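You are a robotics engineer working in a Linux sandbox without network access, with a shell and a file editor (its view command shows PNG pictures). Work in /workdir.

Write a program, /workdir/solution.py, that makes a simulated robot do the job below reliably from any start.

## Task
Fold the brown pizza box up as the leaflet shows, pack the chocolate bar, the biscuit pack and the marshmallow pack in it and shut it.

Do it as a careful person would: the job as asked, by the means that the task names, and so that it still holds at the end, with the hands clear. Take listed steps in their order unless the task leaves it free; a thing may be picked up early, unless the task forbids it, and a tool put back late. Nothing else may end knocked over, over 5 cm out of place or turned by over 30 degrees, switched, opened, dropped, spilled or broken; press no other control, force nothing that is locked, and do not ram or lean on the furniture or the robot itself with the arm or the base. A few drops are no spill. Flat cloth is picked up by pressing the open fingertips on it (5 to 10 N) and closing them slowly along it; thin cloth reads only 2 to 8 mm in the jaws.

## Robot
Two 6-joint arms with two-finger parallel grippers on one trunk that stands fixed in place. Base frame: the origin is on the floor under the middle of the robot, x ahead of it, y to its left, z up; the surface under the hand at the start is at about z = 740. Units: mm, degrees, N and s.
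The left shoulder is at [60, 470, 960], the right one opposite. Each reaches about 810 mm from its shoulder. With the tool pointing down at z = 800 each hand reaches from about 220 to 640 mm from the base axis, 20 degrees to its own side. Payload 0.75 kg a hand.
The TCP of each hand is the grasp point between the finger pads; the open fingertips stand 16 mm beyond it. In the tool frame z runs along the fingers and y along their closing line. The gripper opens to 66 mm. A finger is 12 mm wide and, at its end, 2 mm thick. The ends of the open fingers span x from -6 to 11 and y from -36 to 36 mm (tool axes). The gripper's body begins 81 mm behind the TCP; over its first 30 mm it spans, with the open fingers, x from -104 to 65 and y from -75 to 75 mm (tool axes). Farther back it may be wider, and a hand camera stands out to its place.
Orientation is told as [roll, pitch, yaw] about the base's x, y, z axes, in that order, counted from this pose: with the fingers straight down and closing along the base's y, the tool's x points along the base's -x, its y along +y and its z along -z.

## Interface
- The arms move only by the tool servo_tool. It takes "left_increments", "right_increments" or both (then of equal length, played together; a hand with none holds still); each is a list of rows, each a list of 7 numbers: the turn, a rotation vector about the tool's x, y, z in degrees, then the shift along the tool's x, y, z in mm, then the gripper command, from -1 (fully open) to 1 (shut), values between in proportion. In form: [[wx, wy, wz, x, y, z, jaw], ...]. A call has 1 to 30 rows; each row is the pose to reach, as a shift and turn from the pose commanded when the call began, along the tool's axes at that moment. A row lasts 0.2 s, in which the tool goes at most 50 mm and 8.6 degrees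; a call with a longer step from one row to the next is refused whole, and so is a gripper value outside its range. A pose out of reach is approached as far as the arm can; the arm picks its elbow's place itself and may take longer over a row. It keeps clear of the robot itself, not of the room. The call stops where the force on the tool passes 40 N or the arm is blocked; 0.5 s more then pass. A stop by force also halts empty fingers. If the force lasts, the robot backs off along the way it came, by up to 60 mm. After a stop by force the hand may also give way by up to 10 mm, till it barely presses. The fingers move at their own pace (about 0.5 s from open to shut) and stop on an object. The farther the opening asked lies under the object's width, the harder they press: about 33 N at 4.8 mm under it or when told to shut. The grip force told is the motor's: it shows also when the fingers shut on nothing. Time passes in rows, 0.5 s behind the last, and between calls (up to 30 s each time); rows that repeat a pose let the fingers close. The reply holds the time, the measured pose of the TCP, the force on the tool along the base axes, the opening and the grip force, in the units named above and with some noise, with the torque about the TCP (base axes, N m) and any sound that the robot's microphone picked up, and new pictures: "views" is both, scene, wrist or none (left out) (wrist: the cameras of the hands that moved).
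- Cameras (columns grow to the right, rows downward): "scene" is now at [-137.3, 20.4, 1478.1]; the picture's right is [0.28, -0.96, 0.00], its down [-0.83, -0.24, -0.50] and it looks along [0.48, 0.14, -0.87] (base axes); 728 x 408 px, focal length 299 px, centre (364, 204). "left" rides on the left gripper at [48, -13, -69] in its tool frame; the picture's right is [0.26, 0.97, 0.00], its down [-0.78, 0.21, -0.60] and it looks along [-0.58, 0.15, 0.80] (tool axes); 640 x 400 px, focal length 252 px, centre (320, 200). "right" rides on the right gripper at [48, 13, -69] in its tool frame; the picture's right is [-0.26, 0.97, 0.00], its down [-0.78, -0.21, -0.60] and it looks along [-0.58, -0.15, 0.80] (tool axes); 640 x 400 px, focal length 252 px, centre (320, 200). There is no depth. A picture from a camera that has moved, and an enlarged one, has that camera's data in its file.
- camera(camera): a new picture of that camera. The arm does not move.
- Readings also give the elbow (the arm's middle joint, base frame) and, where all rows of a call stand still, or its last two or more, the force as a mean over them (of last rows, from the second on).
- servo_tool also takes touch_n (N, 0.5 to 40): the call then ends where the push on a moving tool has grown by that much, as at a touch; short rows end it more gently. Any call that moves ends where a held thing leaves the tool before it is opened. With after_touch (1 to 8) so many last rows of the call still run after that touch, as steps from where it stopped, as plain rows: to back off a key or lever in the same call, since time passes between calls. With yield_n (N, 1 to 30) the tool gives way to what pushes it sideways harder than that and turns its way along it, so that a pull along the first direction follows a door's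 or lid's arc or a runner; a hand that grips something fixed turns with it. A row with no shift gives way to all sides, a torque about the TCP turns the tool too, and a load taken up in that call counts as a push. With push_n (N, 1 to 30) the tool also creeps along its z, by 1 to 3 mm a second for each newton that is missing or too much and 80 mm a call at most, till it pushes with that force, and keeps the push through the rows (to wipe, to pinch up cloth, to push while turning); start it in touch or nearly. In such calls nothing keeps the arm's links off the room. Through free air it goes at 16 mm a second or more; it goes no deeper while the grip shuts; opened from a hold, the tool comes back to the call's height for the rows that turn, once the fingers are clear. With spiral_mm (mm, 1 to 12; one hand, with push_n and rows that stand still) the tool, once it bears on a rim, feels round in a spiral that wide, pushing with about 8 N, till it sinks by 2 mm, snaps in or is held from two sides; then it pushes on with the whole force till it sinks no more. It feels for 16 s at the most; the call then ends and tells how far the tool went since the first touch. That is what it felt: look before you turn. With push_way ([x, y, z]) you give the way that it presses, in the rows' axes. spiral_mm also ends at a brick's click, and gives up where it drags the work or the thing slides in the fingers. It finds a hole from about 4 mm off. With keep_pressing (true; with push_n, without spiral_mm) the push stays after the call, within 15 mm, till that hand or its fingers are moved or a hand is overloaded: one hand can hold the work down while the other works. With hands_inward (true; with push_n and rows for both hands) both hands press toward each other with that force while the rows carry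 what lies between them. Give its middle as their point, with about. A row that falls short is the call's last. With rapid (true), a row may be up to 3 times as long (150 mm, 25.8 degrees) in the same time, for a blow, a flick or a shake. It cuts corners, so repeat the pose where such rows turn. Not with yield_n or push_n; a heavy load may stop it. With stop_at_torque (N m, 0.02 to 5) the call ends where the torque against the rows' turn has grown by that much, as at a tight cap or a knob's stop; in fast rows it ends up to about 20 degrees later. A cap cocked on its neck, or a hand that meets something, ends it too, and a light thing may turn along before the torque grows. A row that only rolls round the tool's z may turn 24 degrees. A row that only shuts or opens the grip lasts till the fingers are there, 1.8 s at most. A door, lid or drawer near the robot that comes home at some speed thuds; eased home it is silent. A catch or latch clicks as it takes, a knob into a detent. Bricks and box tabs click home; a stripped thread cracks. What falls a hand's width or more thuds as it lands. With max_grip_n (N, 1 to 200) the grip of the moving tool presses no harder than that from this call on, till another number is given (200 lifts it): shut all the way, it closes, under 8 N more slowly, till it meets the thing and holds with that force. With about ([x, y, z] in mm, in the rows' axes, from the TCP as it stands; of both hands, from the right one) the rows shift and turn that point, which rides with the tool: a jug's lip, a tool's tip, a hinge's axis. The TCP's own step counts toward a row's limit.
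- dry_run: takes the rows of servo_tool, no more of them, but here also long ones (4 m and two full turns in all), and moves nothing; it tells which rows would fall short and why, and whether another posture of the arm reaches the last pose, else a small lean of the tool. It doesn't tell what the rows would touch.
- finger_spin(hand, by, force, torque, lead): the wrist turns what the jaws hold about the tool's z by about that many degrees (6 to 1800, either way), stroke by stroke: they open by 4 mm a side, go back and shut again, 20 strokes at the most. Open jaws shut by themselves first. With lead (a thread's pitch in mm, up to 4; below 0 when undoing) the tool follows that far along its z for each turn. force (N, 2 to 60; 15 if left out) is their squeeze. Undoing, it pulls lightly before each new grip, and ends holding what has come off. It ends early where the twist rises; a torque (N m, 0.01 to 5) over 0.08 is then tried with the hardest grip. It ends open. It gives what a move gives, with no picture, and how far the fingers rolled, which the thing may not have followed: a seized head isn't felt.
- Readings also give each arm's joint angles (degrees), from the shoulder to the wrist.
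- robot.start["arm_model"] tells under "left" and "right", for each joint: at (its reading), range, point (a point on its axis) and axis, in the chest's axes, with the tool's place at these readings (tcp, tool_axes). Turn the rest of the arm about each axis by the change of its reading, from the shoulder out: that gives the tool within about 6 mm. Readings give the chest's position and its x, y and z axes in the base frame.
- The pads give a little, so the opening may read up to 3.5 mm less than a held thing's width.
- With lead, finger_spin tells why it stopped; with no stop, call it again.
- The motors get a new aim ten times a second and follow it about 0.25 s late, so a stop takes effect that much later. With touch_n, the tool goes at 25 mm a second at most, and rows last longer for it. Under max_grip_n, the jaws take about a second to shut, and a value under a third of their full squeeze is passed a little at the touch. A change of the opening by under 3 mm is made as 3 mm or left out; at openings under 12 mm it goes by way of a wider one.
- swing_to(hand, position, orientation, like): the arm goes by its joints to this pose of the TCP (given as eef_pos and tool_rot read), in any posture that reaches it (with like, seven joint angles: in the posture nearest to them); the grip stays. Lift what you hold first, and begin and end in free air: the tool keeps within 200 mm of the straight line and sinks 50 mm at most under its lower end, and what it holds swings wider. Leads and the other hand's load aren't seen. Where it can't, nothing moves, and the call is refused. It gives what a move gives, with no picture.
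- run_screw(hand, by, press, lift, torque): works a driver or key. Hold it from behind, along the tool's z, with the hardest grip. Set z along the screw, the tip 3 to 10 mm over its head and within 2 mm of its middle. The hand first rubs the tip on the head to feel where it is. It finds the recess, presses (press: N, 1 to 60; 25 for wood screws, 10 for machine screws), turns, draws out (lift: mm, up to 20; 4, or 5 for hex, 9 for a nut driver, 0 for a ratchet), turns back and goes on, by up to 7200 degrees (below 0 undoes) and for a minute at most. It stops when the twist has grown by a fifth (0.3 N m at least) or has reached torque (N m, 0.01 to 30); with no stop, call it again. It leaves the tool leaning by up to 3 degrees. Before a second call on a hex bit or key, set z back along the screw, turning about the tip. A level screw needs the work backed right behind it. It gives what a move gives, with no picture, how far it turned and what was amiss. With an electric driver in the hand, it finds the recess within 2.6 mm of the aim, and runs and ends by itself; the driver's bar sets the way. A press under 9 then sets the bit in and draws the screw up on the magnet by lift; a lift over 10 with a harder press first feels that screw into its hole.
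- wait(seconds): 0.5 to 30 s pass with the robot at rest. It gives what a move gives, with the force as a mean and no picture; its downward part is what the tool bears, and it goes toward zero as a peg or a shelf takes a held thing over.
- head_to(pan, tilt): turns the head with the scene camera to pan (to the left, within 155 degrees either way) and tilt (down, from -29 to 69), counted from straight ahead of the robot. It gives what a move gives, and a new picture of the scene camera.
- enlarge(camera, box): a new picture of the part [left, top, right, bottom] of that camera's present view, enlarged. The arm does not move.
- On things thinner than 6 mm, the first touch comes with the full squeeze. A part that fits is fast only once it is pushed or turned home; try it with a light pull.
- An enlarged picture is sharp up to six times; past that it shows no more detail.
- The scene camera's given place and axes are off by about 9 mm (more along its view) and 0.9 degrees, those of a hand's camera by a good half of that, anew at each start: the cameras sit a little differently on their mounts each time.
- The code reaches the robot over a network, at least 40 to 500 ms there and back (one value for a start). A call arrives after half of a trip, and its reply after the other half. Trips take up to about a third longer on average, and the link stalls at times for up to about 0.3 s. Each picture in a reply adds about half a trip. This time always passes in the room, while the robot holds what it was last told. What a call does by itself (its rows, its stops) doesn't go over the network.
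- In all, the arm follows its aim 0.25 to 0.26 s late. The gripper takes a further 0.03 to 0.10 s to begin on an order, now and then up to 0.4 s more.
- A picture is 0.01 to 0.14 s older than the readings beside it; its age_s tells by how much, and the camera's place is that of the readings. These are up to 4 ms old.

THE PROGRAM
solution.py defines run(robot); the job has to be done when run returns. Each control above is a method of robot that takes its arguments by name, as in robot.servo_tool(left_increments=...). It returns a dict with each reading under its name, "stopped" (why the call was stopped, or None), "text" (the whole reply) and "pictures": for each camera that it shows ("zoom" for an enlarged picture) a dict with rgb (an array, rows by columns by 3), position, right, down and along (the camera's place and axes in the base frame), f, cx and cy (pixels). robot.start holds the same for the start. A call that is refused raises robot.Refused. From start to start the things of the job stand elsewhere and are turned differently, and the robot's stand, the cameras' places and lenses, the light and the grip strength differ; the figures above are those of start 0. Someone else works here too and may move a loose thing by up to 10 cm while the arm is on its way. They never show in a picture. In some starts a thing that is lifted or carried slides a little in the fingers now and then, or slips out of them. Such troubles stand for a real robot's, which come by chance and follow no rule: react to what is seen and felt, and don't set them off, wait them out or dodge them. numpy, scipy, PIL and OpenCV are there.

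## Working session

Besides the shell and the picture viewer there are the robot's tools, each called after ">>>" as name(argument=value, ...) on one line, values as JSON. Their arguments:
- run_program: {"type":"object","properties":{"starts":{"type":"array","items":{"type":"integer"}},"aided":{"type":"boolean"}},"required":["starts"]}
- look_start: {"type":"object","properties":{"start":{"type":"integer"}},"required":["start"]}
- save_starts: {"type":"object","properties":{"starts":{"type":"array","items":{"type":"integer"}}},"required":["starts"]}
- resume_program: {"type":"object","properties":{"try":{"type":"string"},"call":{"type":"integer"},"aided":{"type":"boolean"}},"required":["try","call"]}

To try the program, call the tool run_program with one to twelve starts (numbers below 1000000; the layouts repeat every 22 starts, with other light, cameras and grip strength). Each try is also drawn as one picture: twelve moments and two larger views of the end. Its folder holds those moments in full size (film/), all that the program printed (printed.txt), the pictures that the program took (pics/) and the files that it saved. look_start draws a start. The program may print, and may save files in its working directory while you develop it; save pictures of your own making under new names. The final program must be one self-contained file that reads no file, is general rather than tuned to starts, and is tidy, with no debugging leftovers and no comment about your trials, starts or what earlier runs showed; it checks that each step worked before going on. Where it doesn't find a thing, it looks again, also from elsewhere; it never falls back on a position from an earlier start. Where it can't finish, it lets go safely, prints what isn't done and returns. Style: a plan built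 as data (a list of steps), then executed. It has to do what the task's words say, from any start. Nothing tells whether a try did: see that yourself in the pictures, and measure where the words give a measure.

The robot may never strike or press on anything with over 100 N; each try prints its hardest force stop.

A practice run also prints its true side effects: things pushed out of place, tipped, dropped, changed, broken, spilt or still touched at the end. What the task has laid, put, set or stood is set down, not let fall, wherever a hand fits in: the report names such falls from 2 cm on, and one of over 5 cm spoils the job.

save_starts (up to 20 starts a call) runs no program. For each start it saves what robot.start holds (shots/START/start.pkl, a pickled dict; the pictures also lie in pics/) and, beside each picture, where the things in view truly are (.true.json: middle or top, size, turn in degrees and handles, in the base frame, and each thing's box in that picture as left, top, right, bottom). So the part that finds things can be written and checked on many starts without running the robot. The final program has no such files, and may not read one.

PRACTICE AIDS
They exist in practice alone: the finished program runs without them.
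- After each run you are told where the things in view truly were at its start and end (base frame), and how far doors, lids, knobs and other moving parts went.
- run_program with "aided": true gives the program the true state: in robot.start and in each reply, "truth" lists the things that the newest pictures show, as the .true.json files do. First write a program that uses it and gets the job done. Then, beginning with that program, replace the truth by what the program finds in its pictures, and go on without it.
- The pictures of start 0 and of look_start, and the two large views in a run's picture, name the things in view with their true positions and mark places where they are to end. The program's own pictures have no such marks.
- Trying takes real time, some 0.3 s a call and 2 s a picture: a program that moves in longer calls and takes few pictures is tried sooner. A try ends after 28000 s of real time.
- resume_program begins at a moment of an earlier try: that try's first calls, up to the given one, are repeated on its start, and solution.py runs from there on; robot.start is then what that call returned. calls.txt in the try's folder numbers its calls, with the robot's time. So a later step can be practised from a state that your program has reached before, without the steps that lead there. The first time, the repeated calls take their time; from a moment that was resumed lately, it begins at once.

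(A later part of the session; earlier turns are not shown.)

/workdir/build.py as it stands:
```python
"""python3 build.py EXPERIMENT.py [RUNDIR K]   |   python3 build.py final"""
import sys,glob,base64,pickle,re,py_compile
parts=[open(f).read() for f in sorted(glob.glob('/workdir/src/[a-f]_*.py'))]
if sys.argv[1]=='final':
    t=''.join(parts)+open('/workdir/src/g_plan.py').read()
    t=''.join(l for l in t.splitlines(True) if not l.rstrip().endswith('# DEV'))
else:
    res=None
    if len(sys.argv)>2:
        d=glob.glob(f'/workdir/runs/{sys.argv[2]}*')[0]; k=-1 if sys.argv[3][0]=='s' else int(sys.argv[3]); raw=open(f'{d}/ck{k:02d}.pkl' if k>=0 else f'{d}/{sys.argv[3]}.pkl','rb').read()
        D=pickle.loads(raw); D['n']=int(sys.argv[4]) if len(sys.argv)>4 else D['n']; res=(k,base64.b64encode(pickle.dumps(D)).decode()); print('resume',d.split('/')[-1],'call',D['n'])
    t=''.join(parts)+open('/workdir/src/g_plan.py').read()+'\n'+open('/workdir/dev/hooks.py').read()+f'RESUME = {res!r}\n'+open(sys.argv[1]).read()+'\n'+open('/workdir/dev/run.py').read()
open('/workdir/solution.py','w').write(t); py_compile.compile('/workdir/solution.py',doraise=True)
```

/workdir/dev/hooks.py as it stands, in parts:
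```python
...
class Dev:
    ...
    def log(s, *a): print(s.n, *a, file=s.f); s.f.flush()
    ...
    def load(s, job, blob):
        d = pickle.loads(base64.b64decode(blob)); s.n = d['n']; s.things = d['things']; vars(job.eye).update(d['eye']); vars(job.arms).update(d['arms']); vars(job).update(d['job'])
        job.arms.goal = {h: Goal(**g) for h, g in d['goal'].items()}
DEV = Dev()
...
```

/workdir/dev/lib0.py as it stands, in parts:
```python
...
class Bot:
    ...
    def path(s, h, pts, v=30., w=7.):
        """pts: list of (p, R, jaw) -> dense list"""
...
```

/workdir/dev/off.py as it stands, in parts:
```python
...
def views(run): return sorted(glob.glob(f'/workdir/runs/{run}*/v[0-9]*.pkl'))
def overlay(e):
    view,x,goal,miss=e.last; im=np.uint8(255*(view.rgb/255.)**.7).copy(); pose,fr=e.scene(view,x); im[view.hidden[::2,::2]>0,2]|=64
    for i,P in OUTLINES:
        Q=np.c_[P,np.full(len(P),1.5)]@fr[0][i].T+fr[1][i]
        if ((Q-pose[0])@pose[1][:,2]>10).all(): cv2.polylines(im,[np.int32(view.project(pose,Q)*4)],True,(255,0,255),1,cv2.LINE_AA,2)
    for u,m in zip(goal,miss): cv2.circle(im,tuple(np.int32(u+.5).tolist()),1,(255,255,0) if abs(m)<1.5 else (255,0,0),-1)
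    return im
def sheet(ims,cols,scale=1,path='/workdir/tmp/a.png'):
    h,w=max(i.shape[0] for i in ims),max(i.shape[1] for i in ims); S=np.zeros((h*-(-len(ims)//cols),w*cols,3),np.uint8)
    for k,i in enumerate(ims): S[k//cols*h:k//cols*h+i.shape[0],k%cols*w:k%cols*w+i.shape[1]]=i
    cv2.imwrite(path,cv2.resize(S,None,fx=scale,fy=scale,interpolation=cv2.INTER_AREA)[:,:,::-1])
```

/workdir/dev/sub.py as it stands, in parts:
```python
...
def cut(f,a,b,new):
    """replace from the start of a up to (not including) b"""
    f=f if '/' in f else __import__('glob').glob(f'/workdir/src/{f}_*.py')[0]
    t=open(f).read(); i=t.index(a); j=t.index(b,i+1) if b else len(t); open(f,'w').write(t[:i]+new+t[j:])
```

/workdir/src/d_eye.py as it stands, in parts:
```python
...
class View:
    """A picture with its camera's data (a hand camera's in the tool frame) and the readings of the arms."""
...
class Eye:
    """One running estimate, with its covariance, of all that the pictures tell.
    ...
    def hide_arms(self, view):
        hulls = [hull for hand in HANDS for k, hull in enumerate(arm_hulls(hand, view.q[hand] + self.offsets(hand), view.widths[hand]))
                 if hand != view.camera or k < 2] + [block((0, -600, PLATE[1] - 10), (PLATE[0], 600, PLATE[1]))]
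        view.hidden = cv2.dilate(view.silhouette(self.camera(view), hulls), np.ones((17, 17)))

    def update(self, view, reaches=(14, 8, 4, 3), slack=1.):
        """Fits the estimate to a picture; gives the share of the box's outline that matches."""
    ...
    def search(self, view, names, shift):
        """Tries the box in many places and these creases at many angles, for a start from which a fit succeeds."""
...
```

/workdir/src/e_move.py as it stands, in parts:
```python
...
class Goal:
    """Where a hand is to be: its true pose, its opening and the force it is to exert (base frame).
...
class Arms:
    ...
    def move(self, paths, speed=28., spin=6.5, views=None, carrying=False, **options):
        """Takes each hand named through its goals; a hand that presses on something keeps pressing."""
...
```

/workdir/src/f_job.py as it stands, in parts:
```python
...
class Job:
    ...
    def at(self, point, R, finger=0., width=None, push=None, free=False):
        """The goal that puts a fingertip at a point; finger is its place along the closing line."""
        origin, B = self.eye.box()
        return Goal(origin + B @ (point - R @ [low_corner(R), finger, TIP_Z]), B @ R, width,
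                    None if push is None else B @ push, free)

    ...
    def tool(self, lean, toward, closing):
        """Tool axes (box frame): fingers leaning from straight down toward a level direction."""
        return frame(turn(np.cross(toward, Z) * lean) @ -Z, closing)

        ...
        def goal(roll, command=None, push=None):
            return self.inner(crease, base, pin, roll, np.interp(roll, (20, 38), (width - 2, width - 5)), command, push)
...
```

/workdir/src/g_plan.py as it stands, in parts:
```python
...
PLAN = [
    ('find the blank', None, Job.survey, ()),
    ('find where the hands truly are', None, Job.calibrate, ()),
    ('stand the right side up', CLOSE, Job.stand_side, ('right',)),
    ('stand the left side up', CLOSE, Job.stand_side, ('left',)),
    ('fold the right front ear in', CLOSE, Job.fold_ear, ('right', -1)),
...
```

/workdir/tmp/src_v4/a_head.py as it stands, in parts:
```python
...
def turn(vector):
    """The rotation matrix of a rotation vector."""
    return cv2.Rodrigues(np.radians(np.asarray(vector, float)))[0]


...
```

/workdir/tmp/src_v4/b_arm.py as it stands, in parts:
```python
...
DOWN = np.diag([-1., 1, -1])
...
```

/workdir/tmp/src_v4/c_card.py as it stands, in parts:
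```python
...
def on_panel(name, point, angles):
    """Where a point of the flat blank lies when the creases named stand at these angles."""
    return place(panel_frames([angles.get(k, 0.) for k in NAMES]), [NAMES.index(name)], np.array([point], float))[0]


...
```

```bash
cd /workdir; cat > dev/packs.py <<'E'
import sys,glob,pickle,numpy as np
from scipy.spatial.transform import Rotation as Ro
for d in sorted(glob.glob(f'/workdir/runs/{sys.argv[1]}*')):
    out=[]
    for k in (14,15,16,17):
        try: T=pickle.load(open(f'{d}/ck{k}.pkl','rb'))['things']
        except Exception: continue
        b=T['brown pizza box']; R=Ro.from_euler('z',-b['yaw'],degrees=True).as_matrix()
        out.append(' '.join('%.0f/%.0f'%((R@(np.array(T[n]['centre'])-b['centre']))[0],(T[n]['yaw']-b['yaw'])%180-90) for n in ('chocolate bar','biscuit pack','marshmallow pack')[:k-13]))
    print(d[-8:],' | '.join(out), 'wings',T['left wing']['now'],T['right wing']['now'])
E
python3 dev/packs.py 074; awk '/== 15/,/== 16/' runs/074_start28/log.txt | sed 's/  */ /g; s/\[ /[/g' | cut -c1-150;  awk '/== 15/,/== 16/' runs/074_start25/log.txt | sed 's/  */ /g; s/\[ /[/g' | cut -c1-150 | grep -E 'grasp|above|down|gripped'
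```

```text
_start23 -43/0 | -51/1 -5/0 | -52/1 -9/0 44/0 | -52/1 -9/0 44/0 wings 88.5 96.7
_start25 -41/1 | -52/1 -5/1 | -51/1 -10/1 44/0 | -51/1 -10/1 44/0 wings 91.1 93.6
_start26 -42/0 | -53/1 -6/1 | -54/1 -13/1 44/0 | -54/1 -13/1 44/0 wings 87.9 96.8
_start27 -42/1 | -51/1 -3/0 | -51/1 -10/1 44/0 | -51/0 -10/0 44/0 wings 90.8 97.5
_start28 -41/2 | -64/3 -14/0 | -64/3 -20/0 35/0 | -57/0 -15/0 35/-1 wings 127.2 97.2
_start31 -42/1 | -52/2 -4/0 | -52/1 -10/1 43/0 | -51/1 -10/1 43/0 wings 92.4 97.2
_start32 -42/0 | -54/1 -6/1 | -54/0 -12/-1 43/0 | -55/0 -13/-1 43/0 wings 93.3 96.6
_start33 -41/1 | -53/1 -7/1 | -53/1 -8/1 44/0 wings 89.3 95.1
_start36 -41/0 | -50/1 -5/0 | -51/1 -9/0 44/1 | -50/1 -9/0 45/1 wings 93.0 97.1
_start42 -42/0 | -52/1 -4/1 | -52/1 -9/-1 44/0 | -52/1 -9/0 44/1 wings 91.4 97.0
503 == 15 pack the biscuit pack t 1093.6
503 inside biscuit pack [-41.6 3.5] -0.08
504 pack biscuit pack [456. 332.5 94.6] 0.98 [452. 337. -85.]
504 grasp (30, 180, -1) 0.74
505 near [445.4 333.2 95.3] 1.0 [452. 337. -85.]
506 near [445. 332.1 95.3] 1.0 [452. 337. -85.]
508 gripped l [-8 -368 8] [32 -361 8] F [3 0 1] w 40.9 g 4.9
509 above l [0 0 107] [41 0 107] F [5 -5 0] w 40.9 g 4.3
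512 down l [-31 8 17] [10 8 17] F [7 -6 5] w 40.9 g 4.9
515 packed [-14.3 2.8 13. ] 90.0 0
515 inside biscuit pack [-12.3 1.5] 0.81
515 ck15 box [431.2 -34.4 174.8] 0.96 [432.0, -30.0, 741.0] 175.0 0 rim 90~1/84 inner 90~1/95 back 19~1/21 lid -1~1/-2 flap 53~0/51 rbe 84~3/84 rw 97~
515 == 16 pack the marshmallow pack t 1126.8
491 grasp (30, 180, -1) 0.7
495 gripped l [-126 -351 9] [-84 -353 9] F [3 0 3] w 41.2 g 4.6
496 above l [0 2 105] [42 2 105] F [6 -5 0] w 41.2 g 4.7
499 down l [-31 7 17] [10 7 17] F [5 -6 6] w 41.2 g 5.1
```

```bash
cd /workdir; cat dev/m.py | head -20; ls runs/074_start28/pics | grep png | tr '\n' ' ' | tail -c 900; echo; grep -n "" runs/074_start28/calls.txt | sed -n 560,572p | cut -c1-150
```

```text
"""m.py RUN COLS SCALE glob.. (globs relative to the run folder; RUN = number or number_start)"""
import sys,glob
from PIL import Image, ImageDraw
d=glob.glob(f'/workdir/runs/{sys.argv[1]}*')[0]; cols=int(sys.argv[2]); sc=float(sys.argv[3]); fs=[]
for p in sys.argv[4:]: fs+=sorted(f for f in glob.glob(f'{d}/{p}*')+glob.glob(f'{d}/*/{p}*') if f[-4:] in('.png','.jpg'))
W,H=int(640*sc),int(400*sc); im=Image.new('RGB',(W*cols,H*((len(fs)+cols-1)//cols)))
for k,f in enumerate(fs):
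    i=Image.open(f).convert('RGB')
    if f.endswith('png'): i=i.point(lambda v:int(255*(v/255)**.7))
    s=min(W/i.width,H/i.height); i=i.resize((int(i.width*s),int(i.height*s)),Image.LANCZOS); ImageDraw.Draw(i).text((3,3),f.split('/')[-1][:-4],fill=(255,255,0)); im.paste(i,((k%cols)*W,(k//cols)*H))
im.save('/workdir/tmp/a.png')
zoom.png 470_left.png 470_right.png 471_zoom.png 476_right.png 478_right.png 479_right.png 481_right.png 483_right.png 486_right.png 489_zoom.png 491_zoom.png 494_left.png 494_right.png 495_zoom.png 509_left.png 509_right.png 511_zoom.png 516_right.png 518_right.png 519_right.png 521_right.png 523_right.png 525_right.png 528_zoom.png 530_zoom.png 533_left.png 533_right.png 535_zoom.png 539_right.png 543_zoom.png 544_scene.png 545_left.png 546_left.png 551_zoom.png 553_left.png 556_zoom.png 557_scene.png 558_left.png 559_left.png 563_zoom.png 565_left.png 568_zoom.png 569_scene.png 570_left.png 571_left.png 575_zoom.png 577_left.png 580_zoom.png 582_zoom.png 588_zoom.png 590_left.png 593_left.png 595_zoom.png 598_left.png 600_left.png 601_zoom.png 603_left.png 604_zoom.png 606_left.png 608_left.png 610_left.png 612_left.png 614_left.png 619_zoom.png 621_zoom.png 623_left.png 627_zoom.png 
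560:560 1211.3 s camera
561:561 1217.0 s servo_tool
562:562 1219.6 s servo_tool
563:563 1220.4 s servo_tool
564:564 1225.8 s servo_tool
565:565 1226.0 s enlarge
566:566 1231.6 s servo_tool
567:567 1231.7 s enlarge
568:568 1235.3 s servo_tool
569:569 1235.4 s camera
570:570 1241.1 s servo_tool
571:571 1243.5 s servo_tool
572:572 1247.9 s servo_tool
```

```bash
cd /workdir; python3 dev/m.py 074_start28 2 0.75 553_left 565_left 577_left 580_zoom
```

```text
(no output)
```

View /workdir/tmp/a.png

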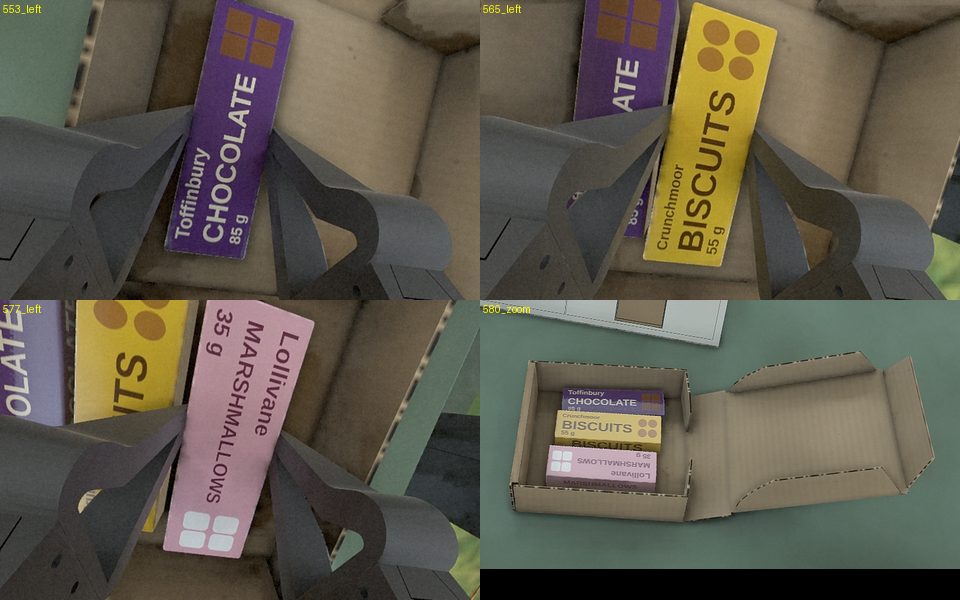

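```bash
cd /workdir; cat > tmp/q.py <<'E'
import sys,glob,pickle,numpy as np
np.set_printoptions(precision=1,suppress=True,linewidth=200)
for r,a,b in (('074_start28',488,530),('074_start25',476,516)):
  for f in sorted(glob.glob(f'/workdir/runs/{r}/[vs][0-9]*.pkl')):
    n=int(f.split('/')[-1][1:4])
    if a<=n<=b and f.split('/')[-1][0]=='s':
        D=pickle.load(open(f,'rb')); x=D['eye']['x']; T=D['things']['brown pizza box']
        print(r[-2:],n,x[30:33],T['centre'][:2],T['yaw'],x[6:12],round(D['eye']['share'],2))
E
python3 tmp/q.py; awk '/== 14/,/== 17/' runs/074_start28/log.txt | sed 's/  */ /g; s/\[ /[/g' | cut -c1-150 | grep -E 'grasp|above|down|gripped'
```

```text
28 495 [415.3 -33.2 177. ] [416.0, -29.0] 177.0 [ 0.2 -0.4 -0.3 -0.8  3.2  1.6] 0.95
28 497 [415.3 -33.2 177. ] [416.0, -29.0] 177.0 [ 0.2 -0.4 -0.3 -0.8  3.2  1.6] 0.95
28 500 [415.3 -33.3 177. ] [426.0, -30.0] 176.0 [ 0.2 -0.4 -0.3 -0.8  3.2  1.6] 0.92
28 508 [427.8 -33.  175.1] [428.0, -29.0] 176.0 [ 0.2 -0.4 -0.3 -0.8  3.2  1.6] 0.95
28 509 [427.8 -33.  175.1] [428.0, -29.0] 176.0 [ 0.2 -0.4 -0.3 -0.8  3.2  1.6] 0.95
28 512 [427.9 -33.3 175. ] [430.0, -30.0] 175.0 [ 0.2 -0.4 -0.3 -0.8  3.2  1.6] 0.94
28 520 [431.2 -34.4 174.8] [432.0, -30.0] 175.0 [ 0.2 -0.4 -0.3 -0.8  3.2  1.6] 0.96
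28 521 [431.2 -34.4 174.8] [432.0, -30.0] 175.0 [ 0.2 -0.4 -0.3 -0.8  3.2  1.6] 0.96
28 524 [431.1 -34.4 174.8] [432.0, -30.0] 175.0 [ 0.2 -0.4 -0.3 -0.8  3.2  1.6] 0.95
25 482 [413.2 -43.9 181.1] [412.0, -43.0] -178.0 [-0.3  0.2 -0.2  0.8 -0.8  0.6] 0.96
25 484 [413.2 -43.9 181.1] [412.0, -43.0] -178.0 [-0.3  0.2 -0.2  0.8 -0.8  0.6] 0.96
25 487 [413.1 -43.9 181.1] [412.0, -43.0] -178.0 [-0.3  0.2 -0.2  0.8 -0.8  0.6] 0.91
25 495 [415.5 -43.1 180.5] [414.0, -42.0] -179.0 [-0.3  0.2 -0.2  0.8 -0.8  0.6] 0.96
25 496 [415.5 -43.1 180.5] [414.0, -42.0] -179.0 [-0.3  0.2 -0.2  0.8 -0.8  0.6] 0.96
25 499 [415.5 -43.2 180.4] [420.0, -44.0] -180.0 [-0.3  0.2 -0.2  0.8 -0.8  0.6] 0.93
25 507 [421.9 -45.8 179.9] [420.0, -44.0] -180.0 [-0.3  0.1 -0.2  0.8 -0.8  0.6] 0.95
25 509 [421.9 -45.8 179.9] [420.0, -44.0] -180.0 [-0.3  0.1 -0.2  0.8 -0.8  0.6] 0.95
25 512 [422.  -45.9 179.9] [420.0, -45.0] -180.0 [-0.3  0.1 -0.2  0.8 -0.8  0.6] 0.94
491 grasp (35, 0, -1) 1.02
495 gripped l [112 -309 2] [75 -326 3] F [-2 1 1] w 39.9 g 5.7
497 above l [-61 3 112] [-21 3 111] F [6 -5 0] w 39.9 g 5.3
500 down l [-67 3 10] [-27 3 10] F [0 0 0] w 39.9 g 4.9
504 grasp (30, 180, -1) 0.74
508 gripped l [-8 -368 8] [32 -361 8] F [3 0 1] w 40.9 g 4.9
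509 above l [0 0 107] [41 0 107] F [5 -5 0] w 40.9 g 4.3
512 down l [-31 8 17] [10 8 17] F [7 -6 5] w 40.9 g 4.9
516 grasp (20, 180, -1) 0.66
520 gripped l [-104 -335 5] [-61 -328 5] F [1 0 1] w 43.6 g 3.8
521 above l [27 0 104] [70 0 103] F [4 -5 0] w 43.6 g 3.5
524 down l [21 3 16] [64 3 16] F [6 -5 6] w 43.2 g 3.8
```

```bash
cd /workdir; cat dev/off.py | head -30; cat runs/074_start28/pics/565_left.json | head -c 600
```

```text
"""offline vision: from off import *"""
import glob,pickle,json,sys,os,numpy as np,cv2
G={}
def reload():
    t=''.join(open(f).read() for f in sorted(glob.glob('/workdir/src/[a-f]_*.py')))+open('/workdir/dev/hooks.py').read().replace("open('log.txt', 'w')","open('/dev/null', 'w')")
    exec(compile(t,'src','exec'),G); globals().update({k:v for k,v in G.items() if not k.startswith('__')})
reload()
def load(path):
    d=pickle.load(open(path,'rb')); d['picture']['rgb']=cv2.imdecode(d['picture']['rgb'],-1)
    e=Eye(); vars(e).update(d['eye']); return d,e,View(d['camera'],d['picture'],d['reply'])
def views(run): return sorted(glob.glob(f'/workdir/runs/{run}*/v[0-9]*.pkl'))
def overlay(e):
    view,x,goal,miss=e.last; im=np.uint8(255*(view.rgb/255.)**.7).copy(); pose,fr=e.scene(view,x); im[view.hidden[::2,::2]>0,2]|=64
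    for i,P in OUTLINES:
        Q=np.c_[P,np.full(len(P),1.5)]@fr[0][i].T+fr[1][i]
        if ((Q-pose[0])@pose[1][:,2]>10).all(): cv2.polylines(im,[np.int32(view.project(pose,Q)*4)],True,(255,0,255),1,cv2.LINE_AA,2)
    for u,m in zip(goal,miss): cv2.circle(im,tuple(np.int32(u+.5).tolist()),1,(255,255,0) if abs(m)<1.5 else (255,0,0),-1)
    return im
def sheet(ims,cols,scale=1,path='/workdir/tmp/a.png'):
    h,w=max(i.shape[0] for i in ims),max(i.shape[1] for i in ims); S=np.zeros((h*-(-len(ims)//cols),w*cols,3),np.uint8)
    for k,i in enumerate(ims): S[k//cols*h:k//cols*h+i.shape[0],k%cols*w:k%cols*w+i.shape[1]]=i
    cv2.imwrite(path,cv2.resize(S,None,fx=scale,fy=scale,interpolation=cv2.INTER_AREA)[:,:,::-1])
{"position": [453.1, -47.6, 853.8], "right": [-0.9806, -0.1705, 0.0973], "down": [-0.1607, 0.9818, 0.1012], "along": [-0.1127, 0.0836, -0.9901], "f": 251.9, "cx": 320.0, "cy": 200.0, "age_s": 0.088}
```

```bash
cd /workdir; cat > tmp/q.py <<'E'
import sys; sys.path.insert(0,'/workdir/dev')
from off import *
def look(run,pic,state,hand='left'):
    d=f'/workdir/runs/{run}'; D=pickle.load(open(f'{d}/{state}.pkl','rb'))
    d0,e0,v0=load([f for f in views(run) if f.endswith(hand+'.pkl')][0])
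    J=json.load(open(f'{d}/pics/{pic}.json')); J['rgb']=cv2.imread(f'{d}/pics/{pic}.png')[:,:,::-1]
    C=Rotation.from_matrix(np.c_[J['right'],J['down'],J['along']]).as_matrix(); R=C@v0.C.T; p=np.array(J['position'])-R@v0.p
    rep=dict(d0['reply']); rep[hand+'_eef_pos']=p; rep[hand+'_tool_rot']=Rotation.from_matrix(R@DOWN).as_euler('xyz',degrees=True); rep[hand+'_grip_width']=41
    e=Eye(); vars(e).update(D['eye']); return e,View(hand,J,rep)
if __name__=='__main__':
  ims=[]
  for run,pic,st in (('074_start28','565_left','s512'),('074_start28','558_left','s508'),('074_start28','577_left','s524')):
    e,v=look(run,pic,st); e.hide_arms(v); e.last=v,np.r_[e.x,np.zeros(6)],[],[]; ims.append(overlay(e))
  sheet(ims,2,.8)
E
python3 tmp/q.py
```

```text
(no output)
```

View /workdir/tmp/a.png

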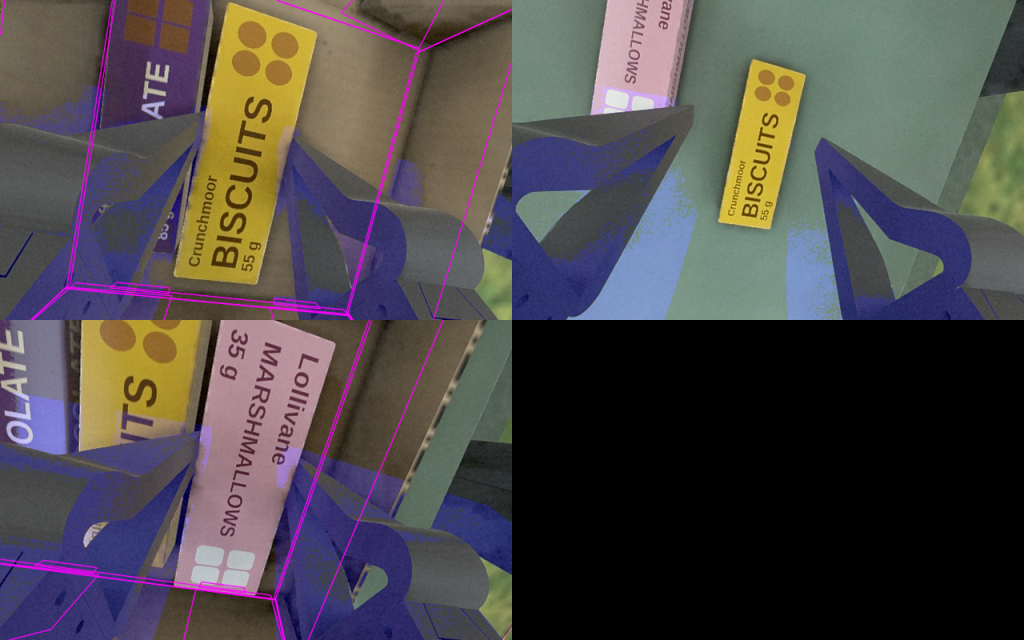

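```bash
cd /workdir; cat > tmp/q2.py <<'E'
import sys,glob,pickle,numpy as np
np.set_printoptions(precision=1,suppress=True,linewidth=200)
for d in sorted(glob.glob('/workdir/runs/074*')):
  for k in ((1,2,3,5,7,9,10,13) if d[-2:]=='28' else (1,13)):
        D=pickle.load(open(f'{d}/ck{k:02d}.pkl','rb')); x=D['eye']['x']; T=D['things']['brown pizza box']
        print(d[-2:],k,'box err',x[30:32]-T['centre'][:2],'S',x[:6],'L',x[6:12],'R',x[18:24])
E
python3 tmp/q2.py | sed 's/  */ /g; s/\[ /[/g'
```

```text
23 1 box err [-1.6 7.9] S [0.9 1.5 3.8 0.4 -0.1 0.7] L [0. 0.4 -0.2 3. 2.3 -2.7] R [-0.4 0. -0.3 3.8 -0.7 3.3]
23 13 box err [-0.4 6. ] S [3.5 16.6 3.1 1.3 -0.1 0.7] L [-0.1 0.6 -0.5 3.1 2.3 -2.8] R [-0.7 -0.1 -0.2 3.9 -0.6 3. ]
25 1 box err [3.6 -0.4] S [1.5 9.5 27.8 0.3 0.1 1.7] L [-0.3 0.1 -0.2 0.9 -0.8 0.5] R [-1. 0.3 -0.6 1.6 0.8 0.3]
25 13 box err [1.2 -0.9] S [2.1 11.3 26.7 0.4 0.1 1.8] L [-0.3 0.2 -0.2 0.8 -0.8 0.6] R [-0.9 0.1 -0.3 1.6 0.8 0.5]
26 1 box err [3. -1.3] S [3. 6.8 7.2 0.2 0.3 0.1] L [-1.4 0. -0. 3. -2.3 0.9] R [-0.3 0. -0.2 0.5 0.5 -1.9]
26 13 box err [1.1 -3.1] S [4. 8.3 6.4 0.2 0.3 0.1] L [-1.6 0.1 -0.1 2.9 -2.3 0.8] R [-0.4 -0.3 0.2 0.5 0.4 -2.1]
27 1 box err [1.9 -1.2] S [-4.7 5.8 11.1 -0. -0.1 0.1] L [1. -0.4 0. -3.1 -0.4 1. ] R [-1. -0.2 0.3 1.2 -0.4 -1.8]
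27 13 box err [1.5 -0.9] S [-4.8 7.4 11.1 0.1 -0.2 0.2] L [1.1 -0.5 0.2 -3.2 -0.4 1.3] R [-0.8 -0.1 0.1 1.2 -0.3 -1.5]
28 1 box err [1.2 -3.9] S [-4.9 12.2 -4.7 1.1 0.2 0.4] L [0.3 -0.2 -0.7 -0.8 3.3 1.6] R [-1.6 0.3 -0.1 1.7 1.2 0.3]
28 2 box err [1.6 -2.5] S [-4.7 13.9 -4.5 1.2 0.1 0.4] L [0.4 -0.3 -0.5 -0.8 3.3 1.7] R [-1.4 0.1 -0.1 1.7 1.2 0.3]
28 3 box err [1.1 -3.4] S [-4.2 14.4 -4.7 1.2 0.1 0.4] L [0.3 -0.3 -0.5 -0.8 3.3 1.7] R [-1.4 0. 0. 1.8 1.2 0.3]
28 5 box err [0.3 -3.3] S [-4.4 15.1 -4.7 1.3 0.1 0.5] L [0.3 -0.3 -0.5 -0.8 3.3 1.7] R [-1.4 -0.1 0.1 1.8 1.2 0.3]
28 7 box err [0.4 -3.1] S [-4.7 15.5 -4.6 1.3 0.2 0.5] L [0.3 -0.3 -0.5 -0.8 3.3 1.7] R [-1.4 -0.1 0.1 1.8 1.2 0.3]
28 9 box err [-0.3 -3.3] S [-4.5 16.1 -4.7 1.3 0.1 0.4] L [0.3 -0.4 -0.4 -0.8 3.2 1.7] R [-1.3 -0.1 0.1 1.8 1.2 0.3]
28 10 box err [-0.7 -3.6] S [-4.1 16.6 -5.1 1.3 0.1 0.4] L [0.2 -0.4 -0.3 -0.8 3.2 1.6] R [-1.3 -0.1 0.2 1.8 1.2 0.3]
28 13 box err [-0.7 -4.2] S [-4.5 16.7 -5.2 1.3 0.1 0.5] L [0.2 -0.4 -0.3 -0.8 3.2 1.6] R [-1.3 -0.1 0.2 1.8 1.2 0.4]
31 1 box err [4.8 3.4] S [0.2 5.2 15.1 1. 0.1 0.2] L [-1.1 -0.1 0.3 3.4 -1.6 0.3] R [-0. 0.1 -0.2 0.9 -0.9 -0.1]
31 13 box err [3.4 0.4] S [3.9 8.3 15.2 1.2 -0. 0.1] L [-1.2 -0. 0.1 3.4 -1.6 0.2] R [-0.2 -0. 0.1 0.9 -1. -0.3]
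32 1 box err [1.4 9.1] S [1.1 6.2 10.2 0.4 -1.3 0.1] L [0.4 0.5 -0.1 3.9 2.7 -1.6] R [2.4 0.6 -0.7 -2.7 -2.1 2.3]
32 13 box err [-1.2 6.5] S [4.2 14.1 10.8 0.7 -1.4 -0.3] L [0.2 0.4 0. 3.8 2.6 -2.2] R [2.3 0.2 -0.3 -2.7 -2.2 1.9]
33 1 box err [4.1 3.4] S [1.5 18.2 -13.7 1.2 0.9 -0.6] L [0.1 0.1 -0.3 0.5 0.1 -2.1] R [0.7 0.2 -0.2 -1. -1.3 -3.3]
33 13 box err [2.6 -0.2] S [5.6 20.3 -13.9 1.3 0.9 -0.6] L [-0.2 0.2 -0.5 0.5 0.2 -2.3] R [0.5 -0.1 0.2 -1. -1.3 -3.5]
36 1 box err [3. -1.2] S [2.2 12.1 -8.1 -0.4 0.5 0.5] L [0.5 -0.1 -0.1 -1.7 -0.8 1.8] R [1.4 0.5 -0.7 -4.5 0.9 0.5]
36 13 box err [0.3 -4.4] S [2.3 14.5 -9.3 -0.4 0.6 0.6] L [0.2 -0.1 -0.1 -1.8 -0.8 1.7] R [1.4 0.1 -0.2 -4.5 0.7 0.6]
42 1 box err [4.7 -2.8] S [0.9 8.2 -3.7 0.3 0.8 -0.1] L [0.2 -0. -0.2 -1. -1.3 -5.1] R [0.6 0.3 -0.2 -2.6 -1.2 -0.3]
42 13 box err [3.5 -1.5] S [1.9 9.8 -4.9 0.4 0.7 0. ] L [0.2 -0.2 0.1 -1.1 -1.4 -5. ] R [0.9 0.1 -0.1 -2.8 -1.3 0.1]
```

```bash
cd /workdir; cat > dev/tuck.py <<'E'
import sys,glob,re,numpy as np
for d in sorted(glob.glob(f'/workdir/runs/{sys.argv[1]}*')):
    out=[]
    for l in open(d+'/log.txt'):
        m=re.search(r'(taken|guided|rolled|pressed).* l \[(.*?)\] \[(.*?)\] F \[(.*?)\] w (\S+) g (\S+) back (\S+) lid (\S+) flap (\S+)',l)
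        if m:
            f=np.array(m[3].split(),float)[1:]; b,li,fl=map(float,m.groups()[6:]); u=lambda a:np.array([np.cos(np.radians(a)),np.sin(np.radians(a))])
            c=np.array([96.7,1.5])+50.8*u(b)+183.5*u(b+li); v=f-c
            out.append(f'{b+li-90:.0f}/{fl:.0f} r{v@u(b+li+fl):.0f}o{v@u(b+li+fl-90)-1.5:.0f}' if m[1] in('taken','guided') else f'{m[1][0]}{b+li-90:.0f}/{fl:.0f}')
    print(d[-2:],' | '.join(out[:12]))
E
python3 dev/tuck.py 074; python3 dev/tuck.py 072; ls runs/074_start33/pics | grep png | awk -F_ '$1>545' | head -14 | tr '\n' ' '
```

```text
23 65/61 r25o1 | 68/81 r24o0 | 72/92 r21o1 | 72/102 r28o-1 | 77/102 r24o-1 | 80/103 r25o-1 | 82/102 r24o-1 | r84/91 | p90/87 | p90/87
25 66/60 r25o1 | 69/79 r25o0 | 73/89 r15o-0 | 76/94 r17o-2 | 76/97 r26o-1 | 80/98 r25o-1 | 83/105 r22o-1 | r83/91 | p90/87
26 65/60 r25o-1 | 68/78 r25o0 | 69/91 r25o-1 | 74/96 r28o-0 | 76/98 r28o-0 | 79/99 r26o-1 | 82/104 r26o-1 | r83/91 | p90/87
27 65/60 r25o-0 | 67/83 r26o-1 | 71/92 r23o-2 | 74/95 r24o-1 | 77/96 r26o-1 | 80/97 r26o-1 | 82/100 r25o-1 | r83/91 | p90/87
28 66/61 r25o4 | 69/81 r24o2 | 75/86 r12o1 | 77/89 r14o0 | 80/98 r14o-1 | 80/107 r22o-1 | 80/109 r24o-2 | r80/92 | p80/91 | p82/91
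31 64/62 r27o1 | 68/80 r26o0 | 69/92 r28o0 | 72/100 r27o-1 | 77/101 r27o-0 | 80/103 r25o-0 | 82/105 r24o-1 | r83/91 | p90/88 | p90/87
32 65/60 r25o0 | 68/80 r24o1 | 69/96 r27o2 | 72/103 r30o2 | 76/106 r28o1 | 79/108 r27o1 | 82/109 r26o1 | r83/91 | p89/88 | p89/88 | p89/88
33 64/61 r25o0 | 68/77 r26o-1 | 77/66 r4o-2 | 81/64 r4o-1 | 84/55 r3o-2 | 86/38 r2o-2 | 88/8 r-7o-0 | r85/31 | p87/41 | p87/41
36 64/61 r25o0 | 67/83 r27o-1 | 72/88 r19o-0 | 76/97 r18o-1 | 79/99 r19o-1 | 81/100 r19o-1 | 84/102 r19o-2 | r84/91 | p90/87
42 65/61 r26o1 | 67/81 r26o0 | 72/89 r19o-1 | 76/93 r20o-1 | 79/97 r20o-0 | 82/99 r20o-1 | 83/103 r19o-1 | r83/91 | p90/87
44 65/58 r24o1 | 68/83 r24o1 | 71/92 r23o1 | 73/98 r28o1 | 76/104 r27o0 | 80/104 r25o-0 | 81/110 r26o-0 | r81/91 | p81/91 | 82/91 r-26o3 | 82/91 r-22o-1 | 82/91 r-11o-5
51 66/60 r24o0 | 68/79 r24o-1 | 72/89 r19o-0 | 72/97 r28o-0 | 78/104 r25o-0 | 80/106 r25o-1 | 81/104 r26o-1 | r83/91 | p90/87
59 65/61 r26o0 | 67/82 r27o-0 | 69/96 r29o-0 | 73/97 r27o-1 | 76/99 r26o-1 | 79/102 r26o-1 | 82/103 r25o-1 | r83/91 | p89/88 | p89/88 | p90/88 | p90/87
63 65/61 r27o-0 | 67/84 r27o-1 | 73/88 r19o-1 | 76/91 r15o-1 | 78/97 r20o-1 | 81/97 r21o-1 | 83/101 r21o-1 | r83/91 | p90/87
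68 64/60 r26o-1 | 68/76 r27o-1 | 73/87 r14o-1 | 76/88 r18o-2 | 79/92 r20o-2 | 81/100 r20o-2 | 83/102 r21o-2 | r83/91 | p90/87
79 
551_zoom.png 553_left.png 556_left.png 558_zoom.png 561_left.png 563_left.png 564_zoom.png 566_left.png 567_zoom.png 569_left.png 571_left.png 573_left.png 575_left.png 577_left.png 
```

```bash
cd /workdir; python3 dev/m.py 074_start33 2 0.75 561_left 563_left 558_zoom 564_zoom
```

```text
(no output)
```

View /workdir/tmp/a.png

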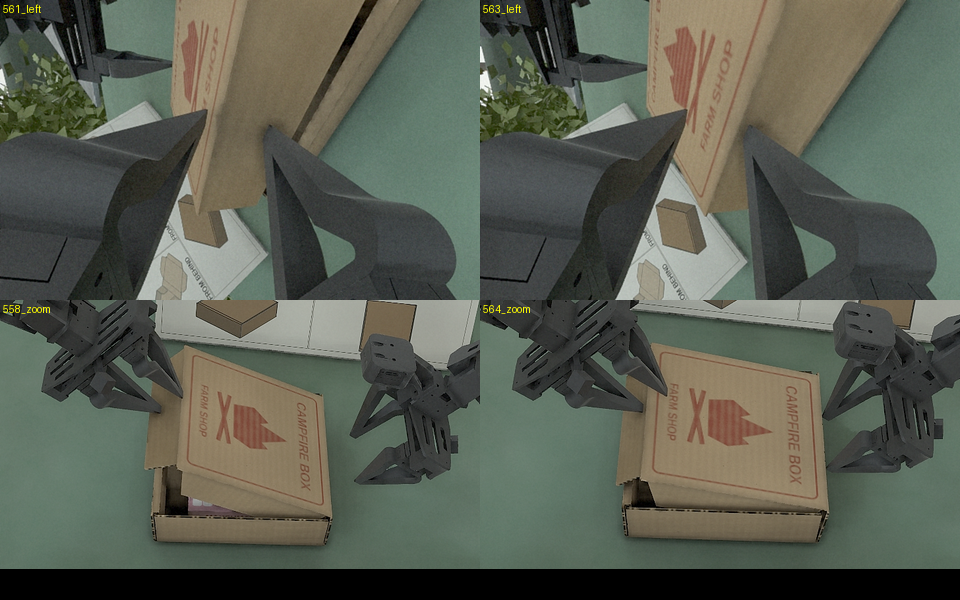

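```bash
cd /workdir
cat > dev/x75.py <<'E'
def experiment(job):
    self, arms, hand, radius, width = job, job.arms, 'left', RADIUS, WIDTH
    rest, R = 54, self.tool(LEAN, Y, -Y)
    names = 'back', 'lid', 'flap'
    def on_flap(lid, flap, back):
        return on_panel('flap', (0, 331 + radius, 0), dict(back=back, lid=lid + 90 - back, flap=flap))
    def guide(poses, speed=6):
        goals = [self.at(on_flap(*p), R, width / 2, width, turn(X * (90 + p[0] + p[1])) @ Z * max(0, p[1] - rest) * .16) for p in poses]
        arms.move({hand: goals + [Goal(), Goal()], 'right': [Goal(push=-goal.push * [1, 1, 0]) for goal in goals]}, speed=speed)
        DEV.look(self, hand); DEV.hand(self, hand, f'guided {np.array(poses[-1])}', *names)
    DEV.torque = True
    for poses in STAGES:
        guide(poses)
RADIUS, WIDTH, LEAN = 24, 33, 45
STAGES = [np.linspace((64.5, 64, 89.5), (68, 90, 89.5), 8)] + [[p] for p in np.linspace((68, 90, 89.5), (71, 104, 87), 7)[1:]]
PLAN[:] = [('x', None, experiment, ())]
TRIES = 1
E
python3 build.py dev/x75.py 074_start33 s503; cat dev/sub.py
```

```text
resume 074_start33 call 503
def sub(f,a,b,n=1):
    f=f if '/' in f else __import__('glob').glob(f'/workdir/src/{f}_*.py')[0]
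    t=open(f).read(); assert t.count(a)>=1,(f,a); open(f,'w').write(t.replace(a,b) if n==0 else t.replace(a,b,n))
def cut(f,a,b,new):
    """replace from the start of a up to (not including) b"""
    f=f if '/' in f else __import__('glob').glob(f'/workdir/src/{f}_*.py')[0]
    t=open(f).read(); i=t.index(a); j=t.index(b,i+1) if b else len(t); open(f,'w').write(t[:i]+new+t[j:])
```

>>> resume_program(try="074_start33", call=503, aided=true)

```text
start 33: the program ran to its end; ended at 1334 s after 15 calls; force stops 0; side effects: treat box back is still touched; treat box flap is still touched; picture: runs/075_start33/film.png
truly, at the start (base frame, mm): brown pizza box middle [438.0, -28.0, 741.0], turned 166.0 degrees; chocolate bar middle [262.0, 233.0, 748.0], turned -74.0 degrees; brown pizza box inside top [438.0, -30.0, 743.0], turned 166.0 degrees; biscuit pack middle [394.0, 261.0, 751.0], turned -110.0 degrees; marshmallow pack middle [570.0, 266.0, 751.0], turned 161.0 degrees; brown pizza box right side middle [325.0, 1.0, 741.0], turned to 0.0 degrees (shut 90.0, open 0.0); brown pizza box right back ear middle [295.0, -117.0, 741.0], turned to 0.0 degrees (shut 90.0, open 0.0); brown pizza box back wall middle [408.0, -147.0, 741.0], turned to -0.0 degrees (shut 90.0, open 0.0); brown pizza box right front ear middle [356.0, 120.0, 741.0], turned to -0.0 degrees (shut 90.0, open 0.0); brown pizza box front wall middle [469.0, 90.0, 741.0], turned to -0.0 degrees (shut 90.0, open 0.0); brown pizza box wall top middle [476.0, 118.0, 741.0], turned to 0.0 degrees (shut 90.0, open 0.0); brown pizza box left side middle [552.0, -58.0, 741.0], turned to 0.0 degrees (shut 90.0, open 0.0); brown pizza box right lid wing middle [274.0, -237.0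, 741.0], turned to 0.0 degrees (shut 90.0, open 0.0); brown pizza box left back ear middle [521.0, -175.0, 741.0], turned to 0.0 degrees (shut 90.0, open 0.0); brown pizza box inner wall middle [483.0, 146.0, 741.0], turned to 0.0 degrees (shut 90.0, open 0.0); brown pizza box lid middle [379.0, -260.0, 741.0], turned to -0.0 degrees (shut 90.0, open 0.0)
truly, at the end (base frame, mm): brown pizza box middle [419.0, -43.0, 741.0], turned 178.0 degrees; marshmallow pack middle [376.0, -45.0, 754.0], turned 89.0 degrees; brown pizza box lid flap middle [421.0, 35.0, 832.0], turned to 94.4 degrees (shut 90.0, open 0.0); brown pizza box back wall middle [416.0, -142.0, 767.0], turned to 85.6 degrees (shut 90.0, open 0.0); brown pizza box wall top middle [422.0, 50.0, 793.0], turned to 84.0 degrees (shut 90.0, open 0.0); brown pizza box inner wall middle [422.0, 47.0, 768.0], turned to 95.1 degrees (shut 90.0, open 0.0); brown pizza box front wall middle [422.0, 54.0, 767.0], turned to 89.5 degrees (shut 90.0, open 0.0); brown pizza box lid middle [419.0, -57.0, 822.0], turned to 75.3 degrees (shut 90.0, open 0.0); brown pizza box right lid wing middle [334.0, -45.0, 805.0], turned to 95.0 degrees (shut 90.0, open 0.0); brown pizza box left side middle [511.0, -46.0, 767.0], turned to 88.9 degrees (shut 90.0, open 0.0); brown pizza box right side middle [327.0, -41.0, 767.0], turned to 89.0 degrees (shut 90.0, open 0.0); box leaflet middle [723.0, -150.0, 873.0], turned -98.0 degrees
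truly, parts that move: brown pizza box right side turns from 90 (shut) to 0 (open) degrees: 0 at the start, 0 to 149.5 on the way, 89 at the end; brown pizza box right back ear turns from 90 (shut) to 0 (open) degrees: 0 at the start, -34.3 to 153.4 on the way, 89.3 at the end; brown pizza box back wall turns from 90 (shut) to 0 (open) degrees: -0 at the start, -2.2 to 90.5 on the way, 85.6 at the end; brown pizza box right front ear turns from 90 (shut) to 0 (open) degrees: -0 at the start, -33.8 to 148.5 on the way, 89.6 at the end; brown pizza box front wall turns from 90 (shut) to 0 (open) degrees: -0 at the start, -0.1 to 90.5 on the way, 89.5 at the end; brown pizza box wall top turns from 90 (shut) to 0 (open) degrees: 0 at the start, -1.3 to 84.6 on the way, 84 at the end; brown pizza box left side turns from 90 (shut) to 0 (open) degrees: 0 at the start, 0 to 148.7 on the way, 88.9 at the end; brown pizza box right lid wing turns from 90 (shut) to 0 (open) degrees: 0 at the start, 0 to 159.7 on the way, 95 at the end
```

```bash
cd /workdir; ./S 075 guided; python3 dev/tuck.py 075
```

```text
# 075_start33
506 guided [68. 90. 89.5] l [-2 -60 125] [-2 -84 101] F [-1 -2 1] T [-11 -7 -15] w 33.3 g 0.0 back 85.5 lid 71.9 flap 80.5
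508 guided [68.5 92.3 89.1] l [-2 -60 124] [-2 -83 101] F [2 -3 1] T [-6 -2 -1] w 33.3 g 0.5 back 85.5 lid 71.9 flap 81.5
510 guided [69. 94.7 88.7] l [-3 -58 123] [-3 -82 99] F [3 -5 1] T [0 -4 4] w 33.3 g 0.4 back 85.8 lid 71.8 flap 86.4
512 guided [69.5 97. 88.2] l [-3 -57 122] [-3 -81 98] F [2 -4 1] T [0 -5 -2] w 33.3 g 1.0 back 85.9 lid 72.2 flap 88.9
514 guided [70. 99.3 87.8] l [-3 -57 121] [-4 -80 97] F [3 -5 2] T [-14 12 3] w 33.3 g 1.0 back 85.8 lid 74.0 flap 89.9
516 guided [70.5 101.7 87.4] l [-4 -56 119] [-4 -79 95] F [1 -6 1] T [-13 2 -2] w 33.3 g 1.4 back 85.7 lid 74.6 flap 92.3
518 guided [71. 104. 87.] l [-4 -56 116] [-4 -79 93] F [1 -5 1] T [-8 -4 1] w 33.3 g 0.4 back 85.7 lid 75.3 flap 94.3
33 67/80 r26o-0 | 67/82 r26o-0 | 68/86 r26o-0 | 68/89 r25o-0 | 70/90 r20o-0 | 70/92 r20o-1 | 71/94 r20o-0
```

```bash
cd /workdir; python3 - <<'E'
import sys; sys.path.insert(0,'dev')
from sub import *
cut('/workdir/dev/x75.py','RADIUS, WIDTH, LEAN =','PLAN[:]','''RADIUS, WIDTH, LEAN = 27, 36, 45
STAGES = [np.linspace((64.5, 64, 89.5), (66.5, 80, 86.5), 12), np.linspace((66.5, 80, 86.5), (68, 90, 86), 14), np.linspace((68, 90, 86), (69, 102, 86), 18)]
''')
E
python3 build.py dev/x75.py 074_start33 s503
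```

```text
resume 074_start33 call 503
```

>>> resume_program(try="074_start33", call=503, aided=true)

```text
start 33: the program ran to its end; ended at 1332 s after 7 calls; force stops 0; side effects: treat box back is still touched; treat box flap is still touched; picture: runs/076_start33/film.png
truly, at the start (base frame, mm): brown pizza box middle [438.0, -28.0, 741.0], turned 166.0 degrees; chocolate bar middle [262.0, 233.0, 748.0], turned -74.0 degrees; brown pizza box inside top [438.0, -30.0, 743.0], turned 166.0 degrees; biscuit pack middle [394.0, 261.0, 751.0], turned -110.0 degrees; marshmallow pack middle [570.0, 266.0, 751.0], turned 161.0 degrees; brown pizza box right side middle [325.0, 1.0, 741.0], turned to 0.0 degrees (shut 90.0, open 0.0); brown pizza box right back ear middle [295.0, -117.0, 741.0], turned to 0.0 degrees (shut 90.0, open 0.0); brown pizza box back wall middle [408.0, -147.0, 741.0], turned to -0.0 degrees (shut 90.0, open 0.0); brown pizza box right front ear middle [356.0, 120.0, 741.0], turned to -0.0 degrees (shut 90.0, open 0.0); brown pizza box front wall middle [469.0, 90.0, 741.0], turned to -0.0 degrees (shut 90.0, open 0.0); brown pizza box wall top middle [476.0, 118.0, 741.0], turned to 0.0 degrees (shut 90.0, open 0.0); brown pizza box left side middle [552.0, -58.0, 741.0], turned to 0.0 degrees (shut 90.0, open 0.0); brown pizza box right lid wing middle [274.0, -237.0, 741.0], turned to 0.0 degrees (shut 90.0, open 0.0); brown pizza box left back ear middle [521.0, -175.0, 741.0], turned to 0.0 degrees (shut 90.0, open 0.0); brown pizza box inner wall middle [483.0, 146.0, 741.0], turned to 0.0 degrees (shut 90.0, open 0.0); brown pizza box lid middle [379.0, -260.0, 741.0], turned to -0.0 degrees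 (shut 90.0, open 0.0)
truly, at the end (base frame, mm): brown pizza box middle [419.0, -43.0, 741.0], turned 179.0 degrees; marshmallow pack middle [375.0, -45.0, 754.0], turned 89.0 degrees; brown pizza box lid flap middle [421.0, 35.0, 834.0], turned to 92.4 degrees (shut 90.0, open 0.0); brown pizza box back wall middle [417.0, -142.0, 767.0], turned to 85.6 degrees (shut 90.0, open 0.0); brown pizza box wall top middle [421.0, 50.0, 793.0], turned to 84.0 degrees (shut 90.0, open 0.0); brown pizza box inner wall middle [421.0, 46.0, 768.0], turned to 95.1 degrees (shut 90.0, open 0.0); brown pizza box front wall middle [421.0, 54.0, 767.0], turned to 89.5 degrees (shut 90.0, open 0.0); brown pizza box lid middle [418.0, -58.0, 823.0], turned to 74.6 degrees (shut 90.0, open 0.0); brown pizza box right lid wing middle [333.0, -46.0, 806.0], turned to 95.1 degrees (shut 90.0, open 0.0); brown pizza box left side middle [511.0, -45.0, 767.0], turned to 88.9 degrees (shut 90.0, open 0.0); brown pizza box right side middle [327.0, -41.0, 767.0], turned to 89.0 degrees (shut 90.0, open 0.0); box leaflet middle [723.0, -150.0, 873.0], turned -98.0 degrees
truly, parts that move: brown pizza box right side turns from 90 (shut) to 0 (open) degrees: 0 at the start, 0 to 89 on the way, 89 at the end; brown pizza box right back ear turns from 90 (shut) to 0 (open) degrees: 0 at the start, 0 to 0 on the way, 0 at the end; brown pizza box back wall turns from 90 (shut) to 0 (open) degrees: -0 at the start, -0 to 89.4 on the way, 85.6 at the end; brown pizza box right front ear turns from 90 (shut) to 0 (open) degrees: -0 at the start, -0 to -0 on the way, -0 at the end; brown pizza box front wall turns from 90 (shut) to 0 (open) degrees: -0 at the start, -0 to 89.5 on the way,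 89.5 at the end; brown pizza box wall top turns from 90 (shut) to 0 (open) degrees: 0 at the start, 0 to 84 on the way, 84 at the end; brown pizza box left side turns from 90 (shut) to 0 (open) degrees: 0 at the start, 0 to 88.9 on the way, 88.9 at the end; brown pizza box right lid wing turns from 90 (shut) to 0 (open) degrees: 0 at the start, 0 to 95.1 on the way, 95.1 at the end
```

```bash
cd /workdir; ./S 076 guided; python3 dev/tuck.py 076
```

```text
# 076_start33
506 guided [66.5 80. 86.5] l [-2 -61 129] [-2 -87 104] F [2 -3 1] T [-11 13 9] w 36.2 g 0.1 back 85.8 lid 71.5 flap 72.4
508 guided [68. 90. 86.] l [-3 -58 123] [-3 -83 97] F [0 -3 0] T [-6 -5 -12] w 36.2 g 1.1 back 85.8 lid 72.4 flap 83.7
510 guided [69. 102. 86.] l [-5 -54 122] [-5 -79 96] F [4 -6 2] T [0 -5 -1] w 36.2 g 0.5 back 85.6 lid 74.6 flap 92.4
33 67/72 r26o0 | 68/84 r27o-1 | 70/92 r20o-0
```

```bash
cd /workdir; for d in runs/074*; do awk '/ == /{s=$3} /poor hand/{printf "%s@%s:%s ", s,$1,$NF} END{print ""}' $d/log.txt | cut -c1-260; done; ./S 074 'STOP|TROUBLE' 150 | grep -v "^#" | cut -c1-130 | head -20
```

```text
4@174:0.21 8@294:0.21 8@310:0.19 8@325:0.2 8@336:0.19 8@349:0.22 8@361:0.21 10@572:0.25 10@585:0.16 12@671:0.41 
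4@208:0.37 10@315:0.23 12@445:0.43 
12@445:0.0 12@458:0.0 
10@337:0.04 10@351:0.02 
4@192:0.15 5@208:0.01 6@221:0.01 7@252:0.02 8@292:0.28 8@308:0.28 
4@172:0.15 
8@250:0.08 8@264:0.26 
4@180:0.43 10@288:0.25 
3@112:0.03 10@324:0.31 
8@270:0.21 8@284:0.3 8@296:0.26 8@311:0.29 8@321:0.2 8@332:0.32 8@344:0.3 8@363:0.12 8@373:0.23 8@383:0.16 10@425:0.24 
136 STOP stopped in row 3 (right hand): the held thing left the tool; the commanded pose is now the measured one
371 TROUBLE perform raise_front take <run_path>.Failed: the inner could not be lifted
513 TROUBLE perform raise_front take <run_path>.Failed: the inner could not be lifted
83 STOP stopped in row 13 (right hand): the held thing left the tool; the commanded pose is now the measured one
22 STOP stopped in row 5 (right hand): the force on the tool passed its limit at 40 N (the readings are from after the stop); th
40 STOP stopped in row 5 (right hand): the force on the tool passed its limit at 40 N (the readings are from after the stop); th
146 STOP stopped in row 19 (right hand): the held thing left the tool; the commanded pose is now the measured one
270 STOP stopped in row 30 (left hand): the held thing left the tool; the commanded pose is now the measured one
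528 TROUBLE perform shut <run_path>.Failed: the lid does not stay shut
535 STOP stopped in row 24 (right hand): the force on the tool passed its limit at 40 N (the readings are from after the stop); t
535 TROUBLE perform shut swing_lid move <run_path>.Stopped: a move ended early: stopped in row 24 (right hand): the force on the t
546 STOP stopped in row 25 (right hand): the force on the tool passed its limit at 40 N (the readings are from after the stop); t
546 TROUBLE perform shut swing_lid move <run_path>.Stopped: a move ended early: stopped in row 25 (right hand): the force on the t
292 STOP stopped in row 29 (right hand): the held thing left the tool; the commanded pose is now the measured one
299 TROUBLE perform raise_back crease_flap bend <run_path>.Failed: the flap has slipped from the fingers
67 STOP stopped in row 13 (right hand): the held thing left the tool; the commanded pose is now the measured one
352 TROUBLE perform raise_front take <run_path>.Failed: the inner could not be lifted
```

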